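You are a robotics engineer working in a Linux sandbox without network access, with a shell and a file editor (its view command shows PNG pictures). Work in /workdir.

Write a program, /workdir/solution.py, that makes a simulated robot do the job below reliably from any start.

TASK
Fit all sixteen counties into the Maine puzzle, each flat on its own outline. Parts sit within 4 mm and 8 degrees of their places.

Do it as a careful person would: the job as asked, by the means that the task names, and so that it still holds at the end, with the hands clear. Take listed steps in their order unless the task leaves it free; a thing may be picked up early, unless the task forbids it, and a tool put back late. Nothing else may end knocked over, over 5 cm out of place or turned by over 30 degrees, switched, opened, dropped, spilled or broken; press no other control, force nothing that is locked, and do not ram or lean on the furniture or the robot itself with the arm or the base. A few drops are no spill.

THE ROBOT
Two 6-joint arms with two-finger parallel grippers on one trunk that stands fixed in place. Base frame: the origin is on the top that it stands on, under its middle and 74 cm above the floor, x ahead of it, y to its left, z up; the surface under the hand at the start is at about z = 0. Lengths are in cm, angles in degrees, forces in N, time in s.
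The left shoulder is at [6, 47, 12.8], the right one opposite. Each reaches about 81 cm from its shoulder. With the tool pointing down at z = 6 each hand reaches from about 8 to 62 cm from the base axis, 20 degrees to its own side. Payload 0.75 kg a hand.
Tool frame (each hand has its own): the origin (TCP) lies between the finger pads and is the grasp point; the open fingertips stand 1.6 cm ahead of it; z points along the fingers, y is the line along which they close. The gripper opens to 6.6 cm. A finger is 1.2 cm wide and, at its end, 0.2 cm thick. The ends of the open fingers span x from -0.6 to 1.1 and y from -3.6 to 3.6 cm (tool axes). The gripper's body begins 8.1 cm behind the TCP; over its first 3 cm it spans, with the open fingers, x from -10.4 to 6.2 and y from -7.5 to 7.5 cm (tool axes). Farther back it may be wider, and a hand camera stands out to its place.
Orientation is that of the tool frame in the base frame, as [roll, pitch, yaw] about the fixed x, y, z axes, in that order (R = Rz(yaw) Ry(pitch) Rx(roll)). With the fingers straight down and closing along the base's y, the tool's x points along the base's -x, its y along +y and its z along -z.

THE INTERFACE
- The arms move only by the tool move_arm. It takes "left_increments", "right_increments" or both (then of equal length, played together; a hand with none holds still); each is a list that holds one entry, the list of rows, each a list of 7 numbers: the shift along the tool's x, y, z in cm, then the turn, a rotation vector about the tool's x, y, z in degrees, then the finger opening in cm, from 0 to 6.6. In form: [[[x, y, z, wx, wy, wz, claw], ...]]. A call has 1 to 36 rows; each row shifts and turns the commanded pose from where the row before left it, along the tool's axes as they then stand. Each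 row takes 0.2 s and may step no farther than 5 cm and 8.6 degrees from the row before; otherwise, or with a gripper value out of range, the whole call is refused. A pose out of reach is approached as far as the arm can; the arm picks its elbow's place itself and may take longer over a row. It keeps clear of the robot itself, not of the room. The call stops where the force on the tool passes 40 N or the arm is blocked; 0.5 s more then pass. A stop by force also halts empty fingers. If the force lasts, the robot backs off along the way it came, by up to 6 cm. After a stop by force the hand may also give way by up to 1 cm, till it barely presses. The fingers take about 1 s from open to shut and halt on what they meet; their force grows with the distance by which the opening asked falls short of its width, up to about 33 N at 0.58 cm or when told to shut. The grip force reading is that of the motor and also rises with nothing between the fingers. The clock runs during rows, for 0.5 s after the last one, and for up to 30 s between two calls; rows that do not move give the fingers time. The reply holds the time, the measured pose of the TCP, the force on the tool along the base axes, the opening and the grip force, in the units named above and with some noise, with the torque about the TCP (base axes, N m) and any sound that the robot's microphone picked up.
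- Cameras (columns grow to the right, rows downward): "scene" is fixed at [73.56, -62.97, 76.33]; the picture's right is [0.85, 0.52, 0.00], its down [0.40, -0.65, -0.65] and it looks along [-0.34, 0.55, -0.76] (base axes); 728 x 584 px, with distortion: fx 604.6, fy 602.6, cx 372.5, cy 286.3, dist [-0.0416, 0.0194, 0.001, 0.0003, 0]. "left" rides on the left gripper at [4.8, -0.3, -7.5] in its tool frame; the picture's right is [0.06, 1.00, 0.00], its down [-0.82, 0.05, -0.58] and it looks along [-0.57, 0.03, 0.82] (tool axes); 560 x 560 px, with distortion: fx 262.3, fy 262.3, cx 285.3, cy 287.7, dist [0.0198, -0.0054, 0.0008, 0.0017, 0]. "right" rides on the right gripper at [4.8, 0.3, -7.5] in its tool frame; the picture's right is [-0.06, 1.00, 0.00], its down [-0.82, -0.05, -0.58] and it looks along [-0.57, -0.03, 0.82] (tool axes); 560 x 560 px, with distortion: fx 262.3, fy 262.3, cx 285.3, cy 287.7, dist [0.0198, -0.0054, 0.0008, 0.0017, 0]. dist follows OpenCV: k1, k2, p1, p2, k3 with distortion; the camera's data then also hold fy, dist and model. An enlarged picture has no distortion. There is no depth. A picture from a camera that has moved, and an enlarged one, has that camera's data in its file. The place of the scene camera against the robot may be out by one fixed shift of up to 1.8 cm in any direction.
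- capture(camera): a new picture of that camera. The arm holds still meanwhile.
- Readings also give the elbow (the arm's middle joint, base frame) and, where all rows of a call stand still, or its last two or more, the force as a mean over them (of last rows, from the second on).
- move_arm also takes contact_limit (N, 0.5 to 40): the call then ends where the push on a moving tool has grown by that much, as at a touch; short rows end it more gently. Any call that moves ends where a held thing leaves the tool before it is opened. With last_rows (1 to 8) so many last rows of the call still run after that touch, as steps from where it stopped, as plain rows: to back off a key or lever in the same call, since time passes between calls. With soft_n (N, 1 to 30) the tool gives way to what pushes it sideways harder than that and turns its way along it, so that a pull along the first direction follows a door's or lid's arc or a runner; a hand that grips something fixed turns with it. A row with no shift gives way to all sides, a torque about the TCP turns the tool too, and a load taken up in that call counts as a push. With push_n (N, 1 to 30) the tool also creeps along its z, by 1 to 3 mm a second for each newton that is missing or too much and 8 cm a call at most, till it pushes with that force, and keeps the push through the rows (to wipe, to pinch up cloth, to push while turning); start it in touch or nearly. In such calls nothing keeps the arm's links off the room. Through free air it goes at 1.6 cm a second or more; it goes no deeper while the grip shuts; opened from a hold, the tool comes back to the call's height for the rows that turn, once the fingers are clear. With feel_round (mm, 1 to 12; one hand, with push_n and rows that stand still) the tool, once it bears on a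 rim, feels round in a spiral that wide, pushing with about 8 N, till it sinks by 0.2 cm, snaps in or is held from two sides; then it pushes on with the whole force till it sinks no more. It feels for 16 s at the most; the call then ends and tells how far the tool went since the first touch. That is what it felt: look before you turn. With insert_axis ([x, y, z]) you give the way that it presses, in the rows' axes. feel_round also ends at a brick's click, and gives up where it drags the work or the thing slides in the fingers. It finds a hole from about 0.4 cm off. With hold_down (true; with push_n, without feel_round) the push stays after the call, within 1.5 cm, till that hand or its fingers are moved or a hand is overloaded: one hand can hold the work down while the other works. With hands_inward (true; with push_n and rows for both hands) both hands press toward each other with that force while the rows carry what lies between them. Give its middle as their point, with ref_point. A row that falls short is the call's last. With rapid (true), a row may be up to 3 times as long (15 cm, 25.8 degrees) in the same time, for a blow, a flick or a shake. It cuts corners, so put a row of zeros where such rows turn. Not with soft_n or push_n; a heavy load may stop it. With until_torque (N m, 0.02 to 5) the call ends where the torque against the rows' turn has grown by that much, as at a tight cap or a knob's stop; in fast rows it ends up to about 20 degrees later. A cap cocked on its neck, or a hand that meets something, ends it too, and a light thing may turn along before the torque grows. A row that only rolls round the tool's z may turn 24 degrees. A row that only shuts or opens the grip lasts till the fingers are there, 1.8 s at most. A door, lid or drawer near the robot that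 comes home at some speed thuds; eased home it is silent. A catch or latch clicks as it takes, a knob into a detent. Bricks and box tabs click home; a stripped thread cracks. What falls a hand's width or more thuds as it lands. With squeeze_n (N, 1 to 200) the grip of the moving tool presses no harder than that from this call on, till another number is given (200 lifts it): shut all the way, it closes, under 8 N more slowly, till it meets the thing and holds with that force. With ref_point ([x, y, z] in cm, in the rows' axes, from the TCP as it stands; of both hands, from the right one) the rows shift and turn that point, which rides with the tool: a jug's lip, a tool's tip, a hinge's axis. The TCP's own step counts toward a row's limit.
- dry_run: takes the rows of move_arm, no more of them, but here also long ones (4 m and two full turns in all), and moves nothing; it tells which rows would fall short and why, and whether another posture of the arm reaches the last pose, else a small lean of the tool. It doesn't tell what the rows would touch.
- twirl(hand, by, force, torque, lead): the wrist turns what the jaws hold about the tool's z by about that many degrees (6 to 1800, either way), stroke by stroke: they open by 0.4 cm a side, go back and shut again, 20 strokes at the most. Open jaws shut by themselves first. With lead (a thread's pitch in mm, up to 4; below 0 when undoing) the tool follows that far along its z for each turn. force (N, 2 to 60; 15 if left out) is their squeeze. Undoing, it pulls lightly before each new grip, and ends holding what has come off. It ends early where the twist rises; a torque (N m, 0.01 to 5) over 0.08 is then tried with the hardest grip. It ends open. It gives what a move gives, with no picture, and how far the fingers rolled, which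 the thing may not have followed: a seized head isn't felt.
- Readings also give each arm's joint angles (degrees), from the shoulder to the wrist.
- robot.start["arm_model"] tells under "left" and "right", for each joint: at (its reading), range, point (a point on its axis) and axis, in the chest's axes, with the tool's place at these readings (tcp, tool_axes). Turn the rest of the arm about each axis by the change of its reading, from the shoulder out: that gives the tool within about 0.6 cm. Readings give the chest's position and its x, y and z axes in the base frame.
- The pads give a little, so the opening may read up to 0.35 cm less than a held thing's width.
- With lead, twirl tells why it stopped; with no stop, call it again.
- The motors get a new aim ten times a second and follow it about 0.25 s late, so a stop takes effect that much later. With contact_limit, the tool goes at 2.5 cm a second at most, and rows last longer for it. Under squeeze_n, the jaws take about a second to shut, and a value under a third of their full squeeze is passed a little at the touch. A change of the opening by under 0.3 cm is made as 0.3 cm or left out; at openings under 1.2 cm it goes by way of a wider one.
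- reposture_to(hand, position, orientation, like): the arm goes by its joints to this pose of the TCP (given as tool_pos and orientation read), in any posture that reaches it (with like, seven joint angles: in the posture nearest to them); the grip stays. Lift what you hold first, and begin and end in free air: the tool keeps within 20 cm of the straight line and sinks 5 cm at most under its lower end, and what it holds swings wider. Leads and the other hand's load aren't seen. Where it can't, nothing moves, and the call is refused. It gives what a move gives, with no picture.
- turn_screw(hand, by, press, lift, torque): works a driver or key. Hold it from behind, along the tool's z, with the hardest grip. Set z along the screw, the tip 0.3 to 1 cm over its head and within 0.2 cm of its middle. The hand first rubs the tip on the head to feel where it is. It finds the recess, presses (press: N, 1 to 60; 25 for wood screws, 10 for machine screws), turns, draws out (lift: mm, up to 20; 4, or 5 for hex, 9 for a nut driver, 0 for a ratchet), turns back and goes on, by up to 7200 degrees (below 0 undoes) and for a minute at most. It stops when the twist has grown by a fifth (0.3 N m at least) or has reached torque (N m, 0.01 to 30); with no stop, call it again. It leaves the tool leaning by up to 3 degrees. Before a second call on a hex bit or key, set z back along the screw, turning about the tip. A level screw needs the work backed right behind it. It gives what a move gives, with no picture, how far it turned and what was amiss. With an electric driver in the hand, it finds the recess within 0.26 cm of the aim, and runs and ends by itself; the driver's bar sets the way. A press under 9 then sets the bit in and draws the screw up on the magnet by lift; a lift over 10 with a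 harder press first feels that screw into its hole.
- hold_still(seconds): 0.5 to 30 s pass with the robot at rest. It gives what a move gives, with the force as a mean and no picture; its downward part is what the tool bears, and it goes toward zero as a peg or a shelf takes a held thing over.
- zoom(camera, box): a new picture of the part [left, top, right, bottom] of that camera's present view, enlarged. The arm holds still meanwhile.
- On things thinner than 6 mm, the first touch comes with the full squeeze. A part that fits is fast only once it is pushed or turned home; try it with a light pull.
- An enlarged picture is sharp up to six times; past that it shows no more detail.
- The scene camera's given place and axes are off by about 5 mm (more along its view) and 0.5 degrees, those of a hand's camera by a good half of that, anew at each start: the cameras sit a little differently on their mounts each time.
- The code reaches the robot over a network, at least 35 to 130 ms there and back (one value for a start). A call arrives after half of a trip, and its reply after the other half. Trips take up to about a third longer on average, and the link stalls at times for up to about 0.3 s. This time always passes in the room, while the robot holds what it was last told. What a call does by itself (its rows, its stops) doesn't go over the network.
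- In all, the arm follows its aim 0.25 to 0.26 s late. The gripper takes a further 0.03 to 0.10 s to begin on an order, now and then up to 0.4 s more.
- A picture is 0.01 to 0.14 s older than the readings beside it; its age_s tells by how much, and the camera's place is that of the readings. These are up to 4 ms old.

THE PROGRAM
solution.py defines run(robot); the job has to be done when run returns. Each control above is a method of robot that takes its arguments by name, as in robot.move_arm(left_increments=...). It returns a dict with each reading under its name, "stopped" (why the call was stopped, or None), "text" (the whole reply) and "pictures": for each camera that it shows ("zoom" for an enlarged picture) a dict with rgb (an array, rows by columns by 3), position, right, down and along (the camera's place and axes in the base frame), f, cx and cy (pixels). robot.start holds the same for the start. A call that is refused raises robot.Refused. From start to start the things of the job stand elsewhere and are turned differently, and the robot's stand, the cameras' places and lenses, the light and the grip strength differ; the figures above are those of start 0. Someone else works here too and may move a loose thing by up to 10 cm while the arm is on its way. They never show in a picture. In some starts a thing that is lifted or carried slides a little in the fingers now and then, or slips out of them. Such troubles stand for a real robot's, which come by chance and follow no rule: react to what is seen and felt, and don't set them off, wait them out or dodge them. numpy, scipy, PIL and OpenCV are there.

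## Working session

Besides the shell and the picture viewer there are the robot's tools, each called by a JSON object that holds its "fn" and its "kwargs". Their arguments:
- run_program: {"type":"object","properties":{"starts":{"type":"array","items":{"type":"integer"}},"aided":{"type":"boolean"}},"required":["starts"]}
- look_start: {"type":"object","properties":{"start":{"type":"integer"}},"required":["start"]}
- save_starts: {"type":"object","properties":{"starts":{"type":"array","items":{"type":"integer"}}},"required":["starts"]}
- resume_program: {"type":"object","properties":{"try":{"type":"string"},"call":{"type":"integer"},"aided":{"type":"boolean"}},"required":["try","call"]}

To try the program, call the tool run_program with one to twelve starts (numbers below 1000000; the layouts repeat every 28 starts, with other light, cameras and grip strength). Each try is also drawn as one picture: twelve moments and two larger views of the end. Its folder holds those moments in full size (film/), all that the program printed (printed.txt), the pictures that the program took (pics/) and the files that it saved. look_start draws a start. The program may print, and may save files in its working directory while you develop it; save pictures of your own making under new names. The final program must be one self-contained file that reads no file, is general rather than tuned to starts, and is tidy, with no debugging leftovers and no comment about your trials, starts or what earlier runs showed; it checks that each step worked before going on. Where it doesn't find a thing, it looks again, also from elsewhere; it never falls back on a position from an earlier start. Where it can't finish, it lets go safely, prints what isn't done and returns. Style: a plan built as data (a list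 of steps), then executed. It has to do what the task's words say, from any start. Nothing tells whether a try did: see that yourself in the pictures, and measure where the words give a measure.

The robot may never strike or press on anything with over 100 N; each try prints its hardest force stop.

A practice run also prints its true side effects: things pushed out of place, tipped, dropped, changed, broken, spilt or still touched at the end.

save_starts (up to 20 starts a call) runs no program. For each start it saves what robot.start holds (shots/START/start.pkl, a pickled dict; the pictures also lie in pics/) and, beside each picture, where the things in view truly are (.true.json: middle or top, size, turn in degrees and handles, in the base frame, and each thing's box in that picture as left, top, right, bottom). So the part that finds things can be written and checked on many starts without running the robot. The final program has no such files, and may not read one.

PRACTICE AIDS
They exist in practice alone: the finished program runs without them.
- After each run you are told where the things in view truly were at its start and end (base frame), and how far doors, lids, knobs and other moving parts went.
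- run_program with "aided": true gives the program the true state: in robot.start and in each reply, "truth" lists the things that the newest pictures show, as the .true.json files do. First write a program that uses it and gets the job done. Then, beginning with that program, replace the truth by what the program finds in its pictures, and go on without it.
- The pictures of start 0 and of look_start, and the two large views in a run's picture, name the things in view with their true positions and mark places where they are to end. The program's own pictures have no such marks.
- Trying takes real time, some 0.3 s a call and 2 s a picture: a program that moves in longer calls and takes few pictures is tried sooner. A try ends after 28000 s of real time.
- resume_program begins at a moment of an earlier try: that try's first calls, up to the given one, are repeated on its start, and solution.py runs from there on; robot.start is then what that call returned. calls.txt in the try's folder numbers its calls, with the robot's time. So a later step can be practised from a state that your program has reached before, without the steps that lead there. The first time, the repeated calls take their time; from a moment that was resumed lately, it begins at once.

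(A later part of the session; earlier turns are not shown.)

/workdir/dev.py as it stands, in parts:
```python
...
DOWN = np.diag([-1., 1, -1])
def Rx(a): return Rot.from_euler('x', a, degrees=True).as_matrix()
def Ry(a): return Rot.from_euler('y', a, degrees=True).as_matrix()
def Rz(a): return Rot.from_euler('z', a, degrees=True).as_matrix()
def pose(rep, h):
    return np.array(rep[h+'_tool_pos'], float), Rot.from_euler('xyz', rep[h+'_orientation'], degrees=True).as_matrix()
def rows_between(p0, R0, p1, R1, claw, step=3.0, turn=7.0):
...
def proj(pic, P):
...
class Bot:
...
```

{"fn": "run_program", "kwargs": {"starts": [0,14,20,9], "aided": true}}

```text
start 0: the program ran to its end; ended at 6 s after 25 calls; force stops 0; side effects: none; picture: runs/005_start0/film.png
truly, at the start (base frame, cm): puzzle frame middle [43.4, 2.9, 1.3], turned 89.0 degrees; aroostook piece middle [51.1, -26.3, 1.9], turned 75.0 degrees; somerset piece middle [48.9, 43.9, 1.9], turned 161.0 degrees; piscataquis piece middle [35.5, -18.9, 1.9], turned 103.0 degrees; penobscot piece middle [46.6, 26.8, 1.9], turned 26.0 degrees; washington piece middle [33.6, -30.4, 1.9], turned 124.0 degrees; oxford piece middle [27.2, 35.8, 1.9], turned 178.0 degrees; franklin piece middle [45.2, -37.1, 1.9], turned 63.0 degrees; hancock piece middle [33.7, 38.7, 1.9], turned 87.0 degrees; kennebec piece middle [57.7, -40.2, 1.9], turned -172.0 degrees; waldo piece middle [32.9, 31.8, 1.9], turned 173.0 degrees; cumberland piece middle [46.6, -14.9, 1.9], turned 91.0 degrees; york piece middle [59.7, 24.6, 1.9], turned -41.0 degrees; androscoggin piece middle [54.2, -14.7, 1.9], turned 121.0 degrees; lincoln piece middle [60.1, 37.7, 1.9], turned -100.0 degrees; sagadahoc piece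 middle [36.0, -38.4, 1.9], turned 98.0 degrees
truly, at the end (base frame, cm): puzzle frame middle [43.4, 2.9, 1.3], turned 89.0 degrees; aroostook piece middle [51.1, -26.3, 1.9], turned 75.0 degrees; somerset piece middle [48.9, 43.9, 1.9], turned 161.0 degrees; piscataquis piece middle [35.5, -18.9, 1.9], turned 103.0 degrees; penobscot piece middle [46.6, 26.8, 1.9], turned 26.0 degrees; washington piece middle [33.6, -30.4, 1.9], turned 124.0 degrees; oxford piece middle [27.2, 35.8, 1.9], turned 178.0 degrees; franklin piece middle [45.2, -37.1, 1.9], turned 63.0 degrees; hancock piece middle [33.7, 38.7, 1.9], turned 87.0 degrees; kennebec piece middle [57.7, -40.2, 1.9], turned -172.0 degrees; waldo piece middle [32.9, 31.8, 1.9], turned 173.0 degrees; cumberland piece middle [46.6, -14.9, 1.9], turned 91.0 degrees; york piece middle [59.7, 24.6, 1.9], turned -41.0 degrees; androscoggin piece middle [54.2, -14.7, 1.9], turned 121.0 degrees; lincoln piece middle [60.1, 37.7, 1.9], turned -100.0 degrees; sagadahoc piece middle [36.0, -38.4, 1.9], turned 98.0 degrees
go right [ 22 -22  32] err [ 0.2   0.14 -0.12] [ 0.2 -0.2  0.1] 1.8 None [57.3, -9.3, 0.0, 82.9, 0.0, 106.1, 57.1] [3.1, 3.8, 4.6] 6.6 0.1
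go left [22 22 32] err [ 0.09  0.   -0.01] [-0.3 -0.2  0.2] 3.8 None [57.2, -9.6, 0.0, 83.0, 0.0, 106.3, 57.3] [3.5, -3.1, 3.7] 6.6 0.0
15 27.77254319190979

start 14: the program ran to its end; ended at 6 s after 25 calls; force stops 0; side effects: none; picture: runs/005_start14/film.png
truly, at the start (base frame, cm): puzzle frame middle [49.5, 7.0, 1.3], turned 90.0 degrees; aroostook piece middle [57.8, -22.0, 1.9], turned 76.0 degrees; somerset piece middle [45.7, 50.1, 1.9], turned 4.0 degrees; piscataquis piece middle [38.0, -13.1, 1.9], turned 20.0 degrees; penobscot piece middle [51.1, 27.9, 1.9], turned 114.0 degrees; washington piece middle [40.4, -26.6, 1.9], turned 125.0 degrees; oxford piece middle [42.0, 36.4, 1.9], turned 93.0 degrees; franklin piece middle [52.1, -33.0, 1.9], turned 64.0 degrees; hancock piece middle [36.7, 43.7, 1.9], turned 180.0 degrees; kennebec piece middle [62.7, -34.1, 1.9], turned 83.0 degrees; waldo piece middle [33.4, 25.0, 1.9], turned 66.0 degrees; cumberland piece middle [53.1, -10.8, 1.9], turned 92.0 degrees; york piece middle [65.9, 33.2, 1.9], turned 47.0 degrees; androscoggin piece middle [46.8, -14.7, 1.9], turned -179.0 degrees; lincoln piece middle [63.5, 26.5, 1.9], turned -79.0 degrees; sagadahoc piece middle [43.0, -34.5, 1.9], turned 99.0 degrees
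truly, at the end (base frame, cm): puzzle frame middle [49.5, 7.0, 1.3], turned 90.0 degrees; aroostook piece middle [57.8, -22.0, 1.9], turned 76.0 degrees; somerset piece middle [45.7, 50.1, 1.9], turned 4.0 degrees; piscataquis piece middle [38.0, -13.1, 1.9], turned 20.0 degrees; penobscot piece middle [51.1, 27.9, 1.9], turned 114.0 degrees; washington piece middle [40.4, -26.6, 1.9], turned 125.0 degrees; oxford piece middle [42.0, 36.4, 1.9], turned 93.0 degrees; franklin piece middle [52.1, -33.0, 1.9], turned 64.0 degrees; hancock piece middle [36.7, 43.7, 1.9], turned 180.0 degrees; kennebec piece middle [62.7, -34.1, 1.9], turned 83.0 degrees; waldo piece middle [33.4, 25.0, 1.9], turned 66.0 degrees; cumberland piece middle [53.1, -10.8, 1.9], turned 92.0 degrees; york piece middle [65.9, 33.2, 1.9], turned 47.0 degrees; androscoggin piece middle [46.8, -14.7, 1.9], turned -179.0 degrees; lincoln piece middle [63.5, 26.5, 1.9], turned -79.0 degrees; sagadahoc piece middle [43.0, -34.5, 1.9], turned 99.0 degrees
go right [ 22 -22  32] err [ 0.18  0.   -0.17] [ 0.4 -0.3 -0.2] 2.0 None [57.1, -9.7, 0.0, 83.4, 0.0, 105.8, 57.2] [4.8, 3.6, 4.5] 6.6 0.1
go left [22 22 32] err [ 0.07 -0.19 -0.07] [-0.1 -0.3  0.1] 3.8 None [57.6, -9.3, 0.0, 82.7, -0.2, 106.4, 57.6] [3.3, -4.3, 3.9] 6.6 0.0
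15 27.025430917739868

start 20: the program ran to its end; ended at 6 s after 25 calls; force stops 0; side effects: none; picture: runs/005_start20/film.png
truly, at the start (base frame, cm): puzzle frame middle [49.8, -3.7, 1.3], turned 91.0 degrees; aroostook piece middle [58.7, -32.5, 1.9], turned 77.0 degrees; somerset piece middle [52.9, 33.7, 1.9], turned 63.0 degrees; piscataquis piece middle [36.9, -25.3, 1.9], turned 99.0 degrees; penobscot piece middle [50.9, 17.3, 1.9], turned 115.0 degrees; washington piece middle [41.4, -37.4, 1.9], turned 126.0 degrees; oxford piece middle [41.7, 25.5, 1.9], turned 94.0 degrees; franklin piece middle [54.3, -45.3, 1.9], turned 117.0 degrees; hancock piece middle [38.6, 31.6, 1.9], turned 90.0 degrees; kennebec piece middle [62.2, -44.8, 1.9], turned -100.0 degrees; waldo piece middle [34.8, 14.9, 1.9], turned 2.0 degrees; cumberland piece middle [53.7, -21.4, 1.9], turned 93.0 degrees; york piece middle [64.3, 29.4, 1.9], turned 155.0 degrees; androscoggin piece middle [59.8, -19.7, 1.9], turned 75.0 degrees; lincoln piece middle [63.7, 20.5, 1.9], turned 169.0 degrees; sagadahoc piece middle [44.2, -45.3, 1.9], turned 100.0 degrees
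truly, at the end (base frame, cm): puzzle frame middle [49.8, -3.7, 1.3], turned 91.0 degrees; aroostook piece middle [58.7, -32.5, 1.9], turned 77.0 degrees; somerset piece middle [52.9, 33.7, 1.9], turned 63.0 degrees; piscataquis piece middle [36.9, -25.3, 1.9], turned 99.0 degrees; penobscot piece middle [50.9, 17.3, 1.9], turned 115.0 degrees; washington piece middle [41.4, -37.4, 1.9], turned 126.0 degrees; oxford piece middle [41.7, 25.5, 1.9], turned 94.0 degrees; franklin piece middle [54.3, -45.3, 1.9], turned 117.0 degrees; hancock piece middle [38.6, 31.6, 1.9], turned 90.0 degrees; kennebec piece middle [62.2, -44.8, 1.9], turned -100.0 degrees; waldo piece middle [34.8, 14.9, 1.9], turned 2.0 degrees; cumberland piece middle [53.7, -21.4, 1.9], turned 93.0 degrees; york piece middle [64.3, 29.4, 1.9], turned 155.0 degrees; androscoggin piece middle [59.8, -19.7, 1.9], turned 75.0 degrees; lincoln piece middle [63.7, 20.5, 1.9], turned 169.0 degrees; sagadahoc piece middle [44.2, -45.3, 1.9], turned 100.0 degrees
go right [ 22 -22  32] err [ 0.07  0.07 -0.48] [-1.   0.5  0.2] 1.7 None [57.4, -8.8, 0.0, 83.0, -0.1, 106.9, 57.2] [1.2, 0.1, -4.2] 6.6 0.0
go left [22 22 32] err [ 0.25 -0.07  0.05] [-0.2 -0.3 -0.1] 3.7 None [57.1, -9.3, 0.0, 82.5, -0.1, 106.4, 57.0] [3.4, -4.4, 3.6] 6.6 0.0
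15 26.955784797668457

start 9: the program ran to its end; ended at 7 s after 25 calls; force stops 0; side effects: none; picture: runs/005_start9/film.png
truly, at the start (base frame, cm): puzzle frame middle [48.5, 7.3, 1.3], turned 90.0 degrees; aroostook piece middle [56.6, -21.8, 1.9], turned 76.0 degrees; somerset piece middle [50.9, 43.6, 1.9], turned -174.0 degrees; piscataquis piece middle [38.3, -11.1, 1.9], turned -107.0 degrees; penobscot piece middle [50.2, 28.2, 1.9], turned 113.0 degrees; washington piece middle [32.4, -29.3, 1.9], turned 29.0 degrees; oxford piece middle [31.6, 31.4, 1.9], turned 127.0 degrees; franklin piece middle [50.8, -32.7, 1.9], turned 64.0 degrees; hancock piece middle [38.3, 42.9, 1.9], turned 88.0 degrees; kennebec piece middle [61.2, -29.7, 1.9], turned 55.0 degrees; waldo piece middle [28.7, 40.0, 1.3], turned 74.0 degrees; cumberland piece middle [51.9, -10.5, 1.9], turned 92.0 degrees; york piece middle [61.3, 38.8, 1.9], turned 109.0 degrees; androscoggin piece middle [63.7, -9.7, 1.9], turned 44.0 degrees; lincoln piece middle [62.3, 29.4, 1.9], turned -97.0 degrees; sagadahoc piece middle [41.7, -34.1, 1.9], turned 99.0 degrees
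truly, at the end (base frame, cm): puzzle frame middle [48.5, 7.3, 1.3], turned 90.0 degrees; aroostook piece middle [56.6, -21.8, 1.9], turned 76.0 degrees; somerset piece middle [50.9, 43.6, 1.9], turned -174.0 degrees; piscataquis piece middle [38.3, -11.1, 1.9], turned -107.0 degrees; penobscot piece middle [50.2, 28.2, 1.9], turned 113.0 degrees; washington piece middle [32.4, -29.3, 1.9], turned 29.0 degrees; oxford piece middle [31.6, 31.4, 1.9], turned 127.0 degrees; franklin piece middle [50.8, -32.7, 1.9], turned 64.0 degrees; hancock piece middle [38.3, 42.9, 1.9], turned 88.0 degrees; kennebec piece middle [61.2, -29.7, 1.9], turned 55.0 degrees; waldo piece middle [28.7, 40.0, 1.3], turned 74.0 degrees; cumberland piece middle [51.9, -10.5, 1.9], turned 92.0 degrees; york piece middle [61.3, 38.8, 1.9], turned 109.0 degrees; androscoggin piece middle [63.7, -9.7, 1.9], turned 44.0 degrees; lincoln piece middle [62.3, 29.4, 1.9], turned -97.0 degrees; sagadahoc piece middle [41.7, -34.1, 1.9], turned 99.0 degrees
go right [ 22 -22  32] err [ 0.34  0.15 -0.15] [ 0.1 -0.1 -0.1] 2.0 None [57.0, -9.1, 0.0, 82.7, 0.0, 106.2, 57.0] [3.7, 4.0, 3.7] 6.6 0.1
go left [22 22 32] err [ 0.22 -0.13 -0.18] [ 0.3 -0.  -0.2] 3.5 None [57.3, -8.9, 0.0, 82.6, -0.1, 106.6, 56.9] [2.8, -2.2, 1.4] 6.6 0.2
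15 27.69381356239319
```

```bash
cd /workdir; ls runs
```

```text
002_start1
004_start0
005_start0
005_start14
005_start20
005_start9
```

```bash
cd /workdir; python3 - <<'EOF'
import pickle,cv2,numpy as np
from dev import *
for s in (0,14,20,9):
    log,T=pickle.load(open(f'runs/005_start{s}/log.pkl','rb'))
    pic=dict(log)['frameall']; print(s,pic['position'],pic['along'],pic['f'])
log,T=pickle.load(open(f'runs/005_start9/log.pkl','rb'))
pic=dict(log)['frameall']
cv2.imwrite('view/a.png',cv2.resize(pic['rgb'][...,::-1],None,fx=1.5,fy=1.5,interpolation=cv2.INTER_CUBIC))
EOF
```

```text
0 [ 73.56 -62.97  76.33] [-0.3416  0.5541 -0.7591] 1547.0
14 [56.01 62.95 96.82] [-0.0863 -0.4875 -0.8689] 1235.4
20 [99.03 10.63 93.11] [-0.5252 -0.1919 -0.8291] 1506.3
9 [98.32 30.58 90.85] [-0.4915 -0.2607 -0.8309] 1452.2
```

View /workdir/view/a.png

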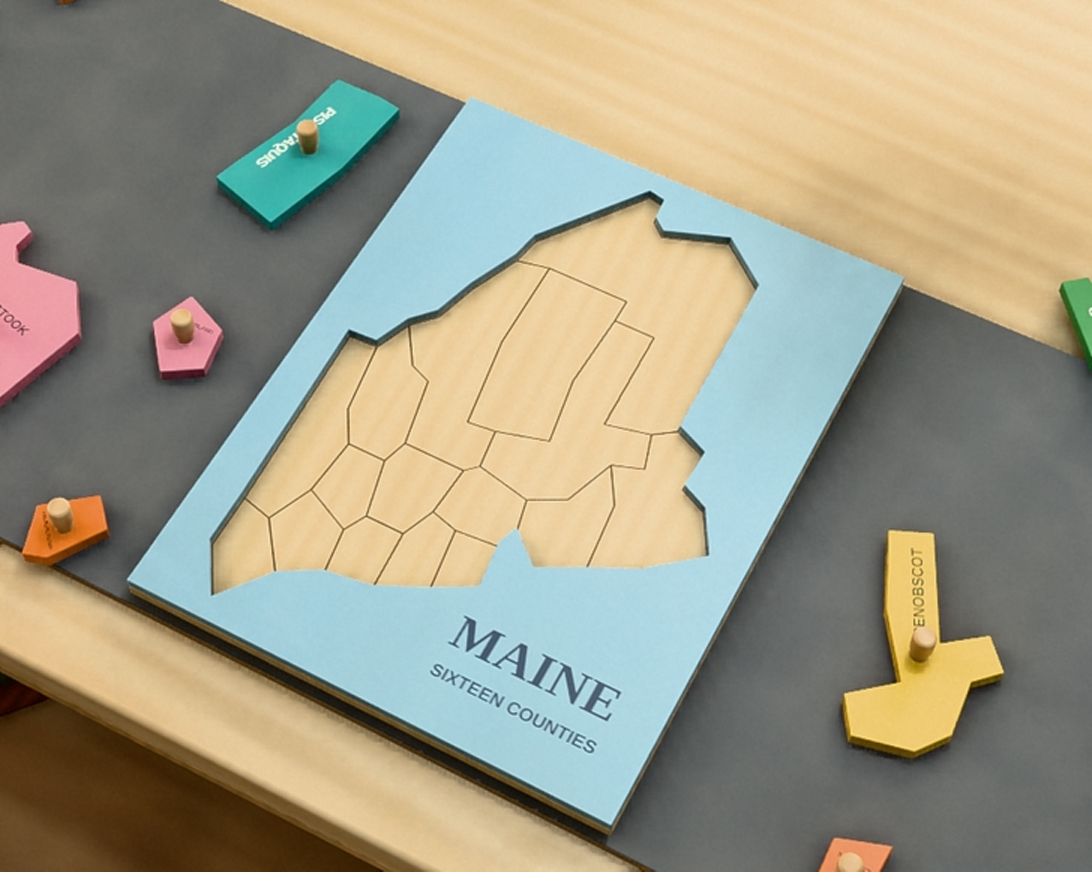

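```bash
cd /workdir; cat >> dev.py <<'EOF'

SIDE = {'left': -1., 'right': 1.}
CC = np.array([[0, 0, 1.], [0, 1, 0], [-1, 0, 0]])
L1, L2, L3 = np.hypot(30, 6), 30., 20.
def shoulder(h): return np.array([6, -47*SIDE[h], 12.8])
def fk(h, q):
    s = SIDE[h]; q1, q2, q4, q5, q6, q7 = q
    A = Rz(s*q1); e1 = 78.69-q2; e2 = 90-q2-q4
    w = shoulder(h) + A @ (L1*Ry(-e1)[:, 0] + L2*Ry(-e2)[:, 0])
    R = A @ Ry(-e2) @ Rx(s*q5) @ Ry(q6) @ Rx(s*q7) @ CC
    return w + L3*R[:, 2], R
def ik(h, p, R):
    s = SIDE[h]; w = np.array(p) - L3*R[:, 2] - shoulder(h); d = np.linalg.norm(w)
    if d > L1+L2-1e-3: return None
    az = np.degrees(np.arctan2(w[1], w[0])); el = np.degrees(np.arcsin(w[2]/d))
    e1 = el + np.degrees(np.arccos((L1*L1+d*d-L2*L2)/(2*L1*d))); e2 = el - np.degrees(np.arccos((L2*L2+d*d-L1*L1)/(2*L2*d)))
    a, b, c = Rot.from_matrix((Rz(az) @ Ry(-e2)).T @ R @ CC.T).as_euler('XYX', degrees=True)
    return np.array([s*az, 78.69-e1, 90-(78.69-e1)-e2, s*a, b, s*c])
def joints(rep, h): return np.delete(np.array(rep[h+'_joint angles'], float), 2)
def tool(h, p, lean=0, roll=0):
    """leaning outward from the shoulder, rolled about its own z"""
    d = np.array(p) - shoulder(h); az = np.degrees(np.arctan2(d[1], d[0]))
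    return Rz(az) @ Ry(-lean) @ DOWN @ Rz(roll)
def goj(b, h, p, R, claw=None, quiet=True, **k):
    """joint-space path"""
    if claw is not None: b.claw[h] = claw
    q0 = ik(h, *b.cmd[h]); q1 = ik(h, p, R)
    n = 1
    while True:
        P = [b.cmd[h]] + [fk(h, q0+(q1-q0)*i/n) for i in range(1, n)] + [(np.array(p, float), R)]
        rr = [rows_between(*P[i], *P[i+1], b.claw[h], 4., 8.) for i in range(n)]
        if all(len(r) == 1 for r in rr): break
        n += 1
    rows = [r[0] for r in rr] + [[0,0,0,0,0,0,b.claw[h]]]
    for i in range(0, len(rows), 36):
        rep = b.r.move_arm(**{h+'_increments': [rows[i:i+36]]}, **k)
    b.cmd[h] = (np.array(p, float), R); b.rep = rep
    pm, Rm = pose(rep, h)
    if not quiet or rep['stopped'] or np.linalg.norm(pm-p) > 1.5: print('goj', h, np.round(p, 2), 'err', np.round(pm-p, 2), np.round(Rot.from_matrix(Rm @ R.T).as_rotvec(degrees=True), 2), rep['clock'], rep['stopped'], rep[h+'_joint angles'])
    return rep
EOF
python3 - <<'EOF'
import pickle
from dev import *
for s in (0,1,5):
    d=pickle.load(open(f'shots/{s}/start.pkl','rb'))
    for h in ('left','right'):
        p,R=pose(d,h); q=joints(d,h); p2,R2=fk(h,q)
        print(np.round(p2-p,2),np.round(Rot.from_matrix(R2@R.T).as_rotvec(degrees=True),2),np.round(ik(h,p,R)-q,2))
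EOF
cat > solution.py <<'EOF'
import sys; sys.path.insert(0, '/workdir')
from dev import *
def run(robot):
    b = Bot(robot); sc = robot.start['pictures']['scene']
    T = {t['name']: t for t in robot.start['truth']}
    fc = np.array(T['puzzle frame']['centre'])
    log = []
    park = {'right': [25, -40, 30], 'left': [25, 40, 30]}
    for h in park: goj(b, h, park[h], tool(h, park[h]))
    rng = np.random.default_rng(1)
    for h in ('left', 'right'):
        n = 0
        while n < 22:
            p = fc + [rng.uniform(-16, 16), rng.uniform(-12, 12), rng.uniform(5, 18)]
            lean = rng.choice([0, 0, 15, 30, 42]); roll = rng.uniform(-165, 165) if lean < 20 else rng.choice([0, 0, 160, -160])+rng.uniform(-8, 8)
            if abs(roll) > 60 and lean > 20 and p[2] < 13: continue
            R = tool(h, p, lean, roll); q = ik(h, p, R)
            if q is None or q[2] < 30 or abs(q[5]) > 170 or q[4] > 120: continue
            cam = p + R @ [4.8, 0, -7.5]; d = R @ [-0.3, 0, 0.95]; hit = cam + d*(1.9-cam[2])/d[2]
            if abs(hit[0]-fc[0]) > 11 or abs(hit[1]-fc[1]) > 7: continue
            up = b.cmd[h][0].copy()
            if up[2] < 14:
                up[2] = 14
                if ik(h, up, b.cmd[h][1]) is not None: goj(b, h, up, b.cmd[h][1])
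            up = p.copy(); up[2] = max(14, p[2])
            if ik(h, up, R) is None: continue
            goj(b, h, up, R)
            rep = goj(b, h, p, R); n += 1
            c = robot.capture(camera=h)['pictures'][h]
            z = robot.zoom(camera=h, box=[140, 50, 420, 330])['pictures']['zoom']
            log.append(dict(h=h, rep={k: v for k, v in rep.items() if k != 'truth'}, cap=c, zoom=z, cmd=b.cmd[h]))
        goj(b, h, park[h], tool(h, park[h]))
    pickle.dump((log, T), open('log.pkl', 'wb'))
    # gripper from the side and from the front
    h = 'right'; p = np.array([38., -12, 14]); d = sc['position'] - p; az = np.degrees(np.arctan2(d[1], d[0])); el = np.degrees(np.arctan2(d[2], np.hypot(*d[:2])))
    G = []
    for R, claw in ((Rz(az+90) @ DOWN, 0.9), (Rz(az) @ DOWN, 0.9), (Rz(az+90) @ Rx(30) @ DOWN, 0.9), (Rz(az+90) @ Rx(-30) @ DOWN, 0.9)):
        if ik(h, p, R) is None: continue
        rep = goj(b, h, p, R, claw)
        for off, w in ((-5, 220), (-1, 120)):
            u, v = proj(sc, p + R[:, 2]*off)[0]
            G.append((pose(rep, h), robot.zoom(camera='scene', box=[int(u-w/2), int(v-w*.4), int(u+w/2), int(v+w*.4)])['pictures']['zoom']))
    pickle.dump(G, open('grip.pkl', 'wb'))
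EOF
```

```text
[ 0.05  0.   -0.03] [-0.04 -0.02 -0.  ] [ 0.05 -0.03 -0.02 -0.01  0.09  0.05]
[ 0.02  0.01 -0.06] [-0.02  0.06 -0.  ] [ 0.04 -0.08 -0.01 -0.03  0.03  0.03]
[-0.   -0.05 -0.06] [-0.05  0.03 -0.12] [-0.02 -0.04 -0.06 -0.05  0.11  0.09]
[-0.01  0.06 -0.01] [-0.03  0.02 -0.01] [-0.07 -0.08  0.09  0.01 -0.05 -0.08]
[ 0.02 -0.05 -0.06] [-0.01  0.09 -0.02] [ 0.01 -0.17  0.17 -0.08 -0.04  0.01]
[-0.01  0.01 -0.05] [-0.09  0.04  0.09] [-0.04 -0.06 -0.02  0.03 -0.02  0.06]
```

{"fn": "run_program", "kwargs": {"starts": [12,4], "aided": true}}

```text
start 12: the program ran to its end; ended at 288 s after 217 calls; force stops 0; side effects: none; picture: runs/006_start12/film.png
truly, at the start (base frame, cm): puzzle frame middle [34.5, 2.0, 1.3], turned 90.0 degrees; aroostook piece middle [42.8, -27.0, 1.9], turned 76.0 degrees; somerset piece middle [38.4, 39.3, 1.9], turned 62.0 degrees; piscataquis piece middle [29.2, -21.6, 1.9], turned 21.0 degrees; penobscot piece middle [35.7, 23.5, 1.9], turned 157.0 degrees; washington piece middle [14.3, -20.8, 1.6], turned -141.0 degrees; oxford piece middle [17.4, 27.1, 1.9], turned -111.0 degrees; franklin piece middle [30.1, -35.8, 1.9], turned 15.0 degrees; hancock piece middle [23.4, 39.2, 1.9], turned 147.0 degrees; kennebec piece middle [50.1, -38.8, 1.9], turned -95.0 degrees; waldo piece middle [25.9, 19.8, 1.9], turned -14.0 degrees; cumberland piece middle [39.5, -15.3, 1.9], turned -106.0 degrees; york piece middle [49.7, 30.3, 1.9], turned -145.0 degrees; androscoggin piece middle [36.0, -38.0, 1.9], turned -167.0 degrees; lincoln piece middle [46.5, 24.1, 1.9], turned 83.0 degrees; sagadahoc piece middle [23.7, -38.2, 1.9], turned -171.0 degrees
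truly, at the end (base frame, cm): puzzle frame middle [34.5, 2.0, 1.3], turned 90.0 degrees; aroostook piece middle [42.8, -27.0, 1.9], turned 76.0 degrees; somerset piece middle [38.4, 39.3, 1.9], turned 62.0 degrees; piscataquis piece middle [29.2, -21.6, 1.9], turned 21.0 degrees; penobscot piece middle [35.7, 23.5, 1.9], turned 157.0 degrees; washington piece middle [14.3, -20.8, 1.6], turned -141.0 degrees; oxford piece middle [17.4, 27.1, 1.9], turned -111.0 degrees; franklin piece middle [30.1, -35.8, 1.9], turned 15.0 degrees; hancock piece middle [23.4, 39.2, 1.9], turned 147.0 degrees; kennebec piece middle [50.1, -38.8, 1.9], turned -95.0 degrees; waldo piece middle [25.9, 19.8, 1.9], turned -14.0 degrees; cumberland piece middle [39.5, -15.3, 1.9], turned -106.0 degrees; york piece middle [49.7, 30.3, 1.9], turned -145.0 degrees; androscoggin piece middle [36.0, -38.0, 1.9], turned -167.0 degrees; lincoln piece middle [46.5, 24.1, 1.9], turned 83.0 degrees; sagadahoc piece middle [23.7, -38.2, 1.9], turned -171.0 degrees

start 4: the program ran to its end; ended at 254 s after 221 calls; force stops 0; side effects: none; picture: runs/006_start4/film.png
truly, at the start (base frame, cm): puzzle frame middle [49.5, 7.0, 1.3], turned 90.0 degrees; aroostook piece middle [57.8, -22.0, 1.9], turned 76.0 degrees; somerset piece middle [53.4, 44.3, 1.9], turned 62.0 degrees; piscataquis piece middle [38.4, -15.4, 1.9], turned -127.0 degrees; penobscot piece middle [51.1, 27.9, 1.9], turned 114.0 degrees; washington piece middle [40.4, -26.6, 1.9], turned 125.0 degrees; oxford piece middle [42.0, 36.4, 1.9], turned 93.0 degrees; franklin piece middle [52.1, -33.0, 1.9], turned 64.0 degrees; hancock piece middle [36.3, 44.3, 1.9], turned -162.0 degrees; kennebec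 piece middle [62.2, -33.9, 1.9], turned -164.0 degrees; waldo piece middle [18.9, 42.1, 1.3], turned 39.0 degrees; cumberland piece middle [53.1, -10.8, 1.9], turned 92.0 degrees; york piece middle [64.6, 38.1, 1.9], turned 16.0 degrees; androscoggin piece middle [60.7, -10.4, 1.9], turned 122.0 degrees; lincoln piece middle [65.2, 26.4, 1.9], turned -165.0 degrees; sagadahoc piece middle [43.0, -34.5, 1.9], turned 99.0 degrees
truly, at the end (base frame, cm): puzzle frame middle [49.5, 7.0, 1.3], turned 90.0 degrees; aroostook piece middle [57.8, -22.0, 1.9], turned 76.0 degrees; somerset piece middle [53.4, 44.3, 1.9], turned 62.0 degrees; piscataquis piece middle [38.4, -15.4, 1.9], turned -127.0 degrees; penobscot piece middle [51.1, 27.9, 1.9], turned 114.0 degrees; washington piece middle [40.4, -26.6, 1.9], turned 125.0 degrees; oxford piece middle [42.0, 36.4, 1.9], turned 93.0 degrees; franklin piece middle [52.1, -33.0, 1.9], turned 64.0 degrees; hancock piece middle [36.3, 44.3, 1.9], turned -162.0 degrees; kennebec piece middle [62.2, -33.9, 1.9], turned -164.0 degrees; waldo piece middle [18.9, 42.1, 1.3], turned 39.0 degrees; cumberland piece middle [53.1, -10.8, 1.9], turned 92.0 degrees; york piece middle [64.6, 38.1, 1.9], turned 16.0 degrees; androscoggin piece middle [60.7, -10.4, 1.9], turned 122.0 degrees; lincoln piece middle [65.2, 26.4, 1.9], turned -165.0 degrees; sagadahoc piece middle [43.0, -34.5, 1.9], turned 99.0 degrees
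goj left [45.85  9.73 14.  ] err [-0.15  0.05 -1.52] [ 0.93  1.18 -0.15] 101.1 None [43.1, 43.6, 0.0, 42.5, 0.2, 95.3, 131.7]
goj right [54.23  1.37 14.  ] err [-0.26 -0.11 -2.06] [-1.62  1.59  0.48] 170.4 None [45.1, 44.9, 0.0, 50.1, 0.3, 45.3, -8.4]
goj right [39.7   3.35 14.  ] err [-0.11  0.19 -1.52] [-1.57  0.89  0.05] 193.5 None [56.5, 48.3, 0.0, 34.8, -0.2, 83.7, -29.3]
goj right [45.96  2.31 14.  ] err [-0.26 -0.09 -1.92] [-1.5   1.43 -0.07] 205.3 None [51.1, 32.9, 0.0, 71.3, 0.0, 35.8, 4.3]
goj right [41.73  2.32 14.  ] err [-0.01 -0.35 -1.55] [-1.45  0.98 -0.61] 209.1 None [54.0, 33.4, 0.0, 65.2, -0.3, 53.1, -6.6]
```

```bash
cd /workdir; python3 - <<'EOF'
import pickle,cv2,numpy as np
from dev import *
G=pickle.load(open('runs/006_start4/grip.pkl','rb'))
ims=[]
for (p,R),pic in G:
    im=(255*(pic['rgb'][...,::-1]/255.)**0.6).astype(np.uint8).copy()
    for x in range(-10,8,2):
        for z in range(-12,3,2):
            u,v=proj(pic,p+R@[x,0,z])[0]; cv2.circle(im,(int(u),int(v)),2 if (x,z)!=(0,0) else 4,(0,0,255),-1)
    ims.append(cv2.resize(im,(640,512)))
print(len(ims))
cv2.imwrite('view/a.png',np.vstack([np.hstack([ims[0],ims[2],ims[4]]),np.hstack([ims[1],ims[3],ims[6]])]))
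EOF
```

```text
8
```

View /workdir/view/a.png

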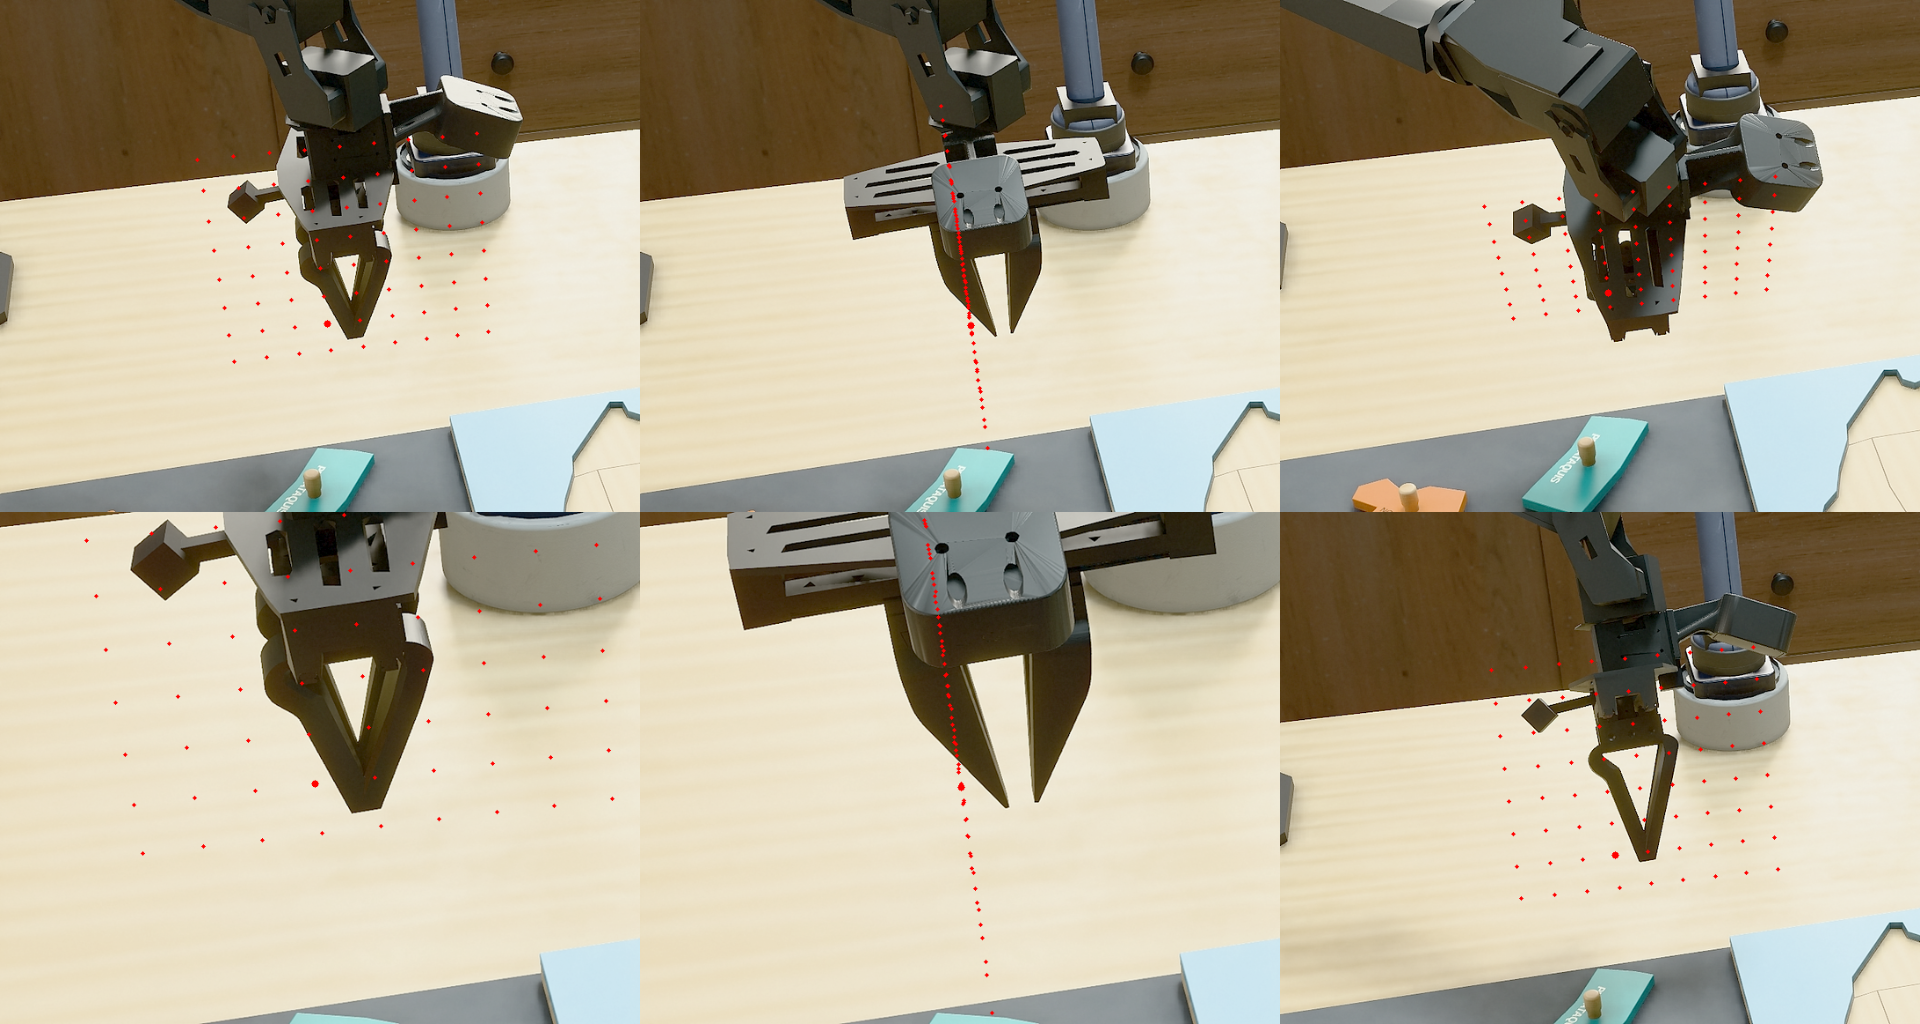

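```bash
cd /workdir; cat > rect.py <<'EOF'
import pickle,cv2,numpy as np
from dev import *
log,T=pickle.load(open(f'runs/005_start9/log.pkl','rb'))
pic=dict(log)['frameall']
uv=np.array([[470,98],[904,277],[610,824],[128,582]])/1.5-1/6
P=np.array([[-12.5,16.5,1.9],[12.5,16.5,1.9],[12.5,-16.5,1.9],[-12.5,-16.5,1.9]])
K=np.array([[pic['f'],0,pic['cx']],[0,pic['f'],pic['cy']],[0,0,1]])
ok,r,t=cv2.solvePnP(P,uv,K,None,flags=cv2.SOLVEPNP_IPPE)
r,t=cv2.solvePnPRefineLM(P,uv,K,None,r,t)
print(cv2.projectPoints(P,r,t,K,None)[0][:,0]-uv)
S=40
X,Y=np.meshgrid(np.arange(-12,12,1/S),np.arange(15.5,-15.5,-1/S))
out=[]
for z in (1.3,1.9):
    m=cv2.projectPoints(np.c_[X.ravel(),Y.ravel(),np.full(X.size,z)],r,t,K,None)[0].reshape(*X.shape,2).astype(np.float32)
    im=cv2.remap(pic['rgb'][...,::-1],m,None,cv2.INTER_CUBIC)
    out.append(im)
cv2.imwrite('view/a.png',np.hstack(out))
EOF
python3 rect.py
```

```text
[[ 0.14858353  0.25954938]
 [-0.2344406  -0.33687438]
 [ 0.0744972   0.37765067]
 [ 0.00676687 -0.32014508]]
```

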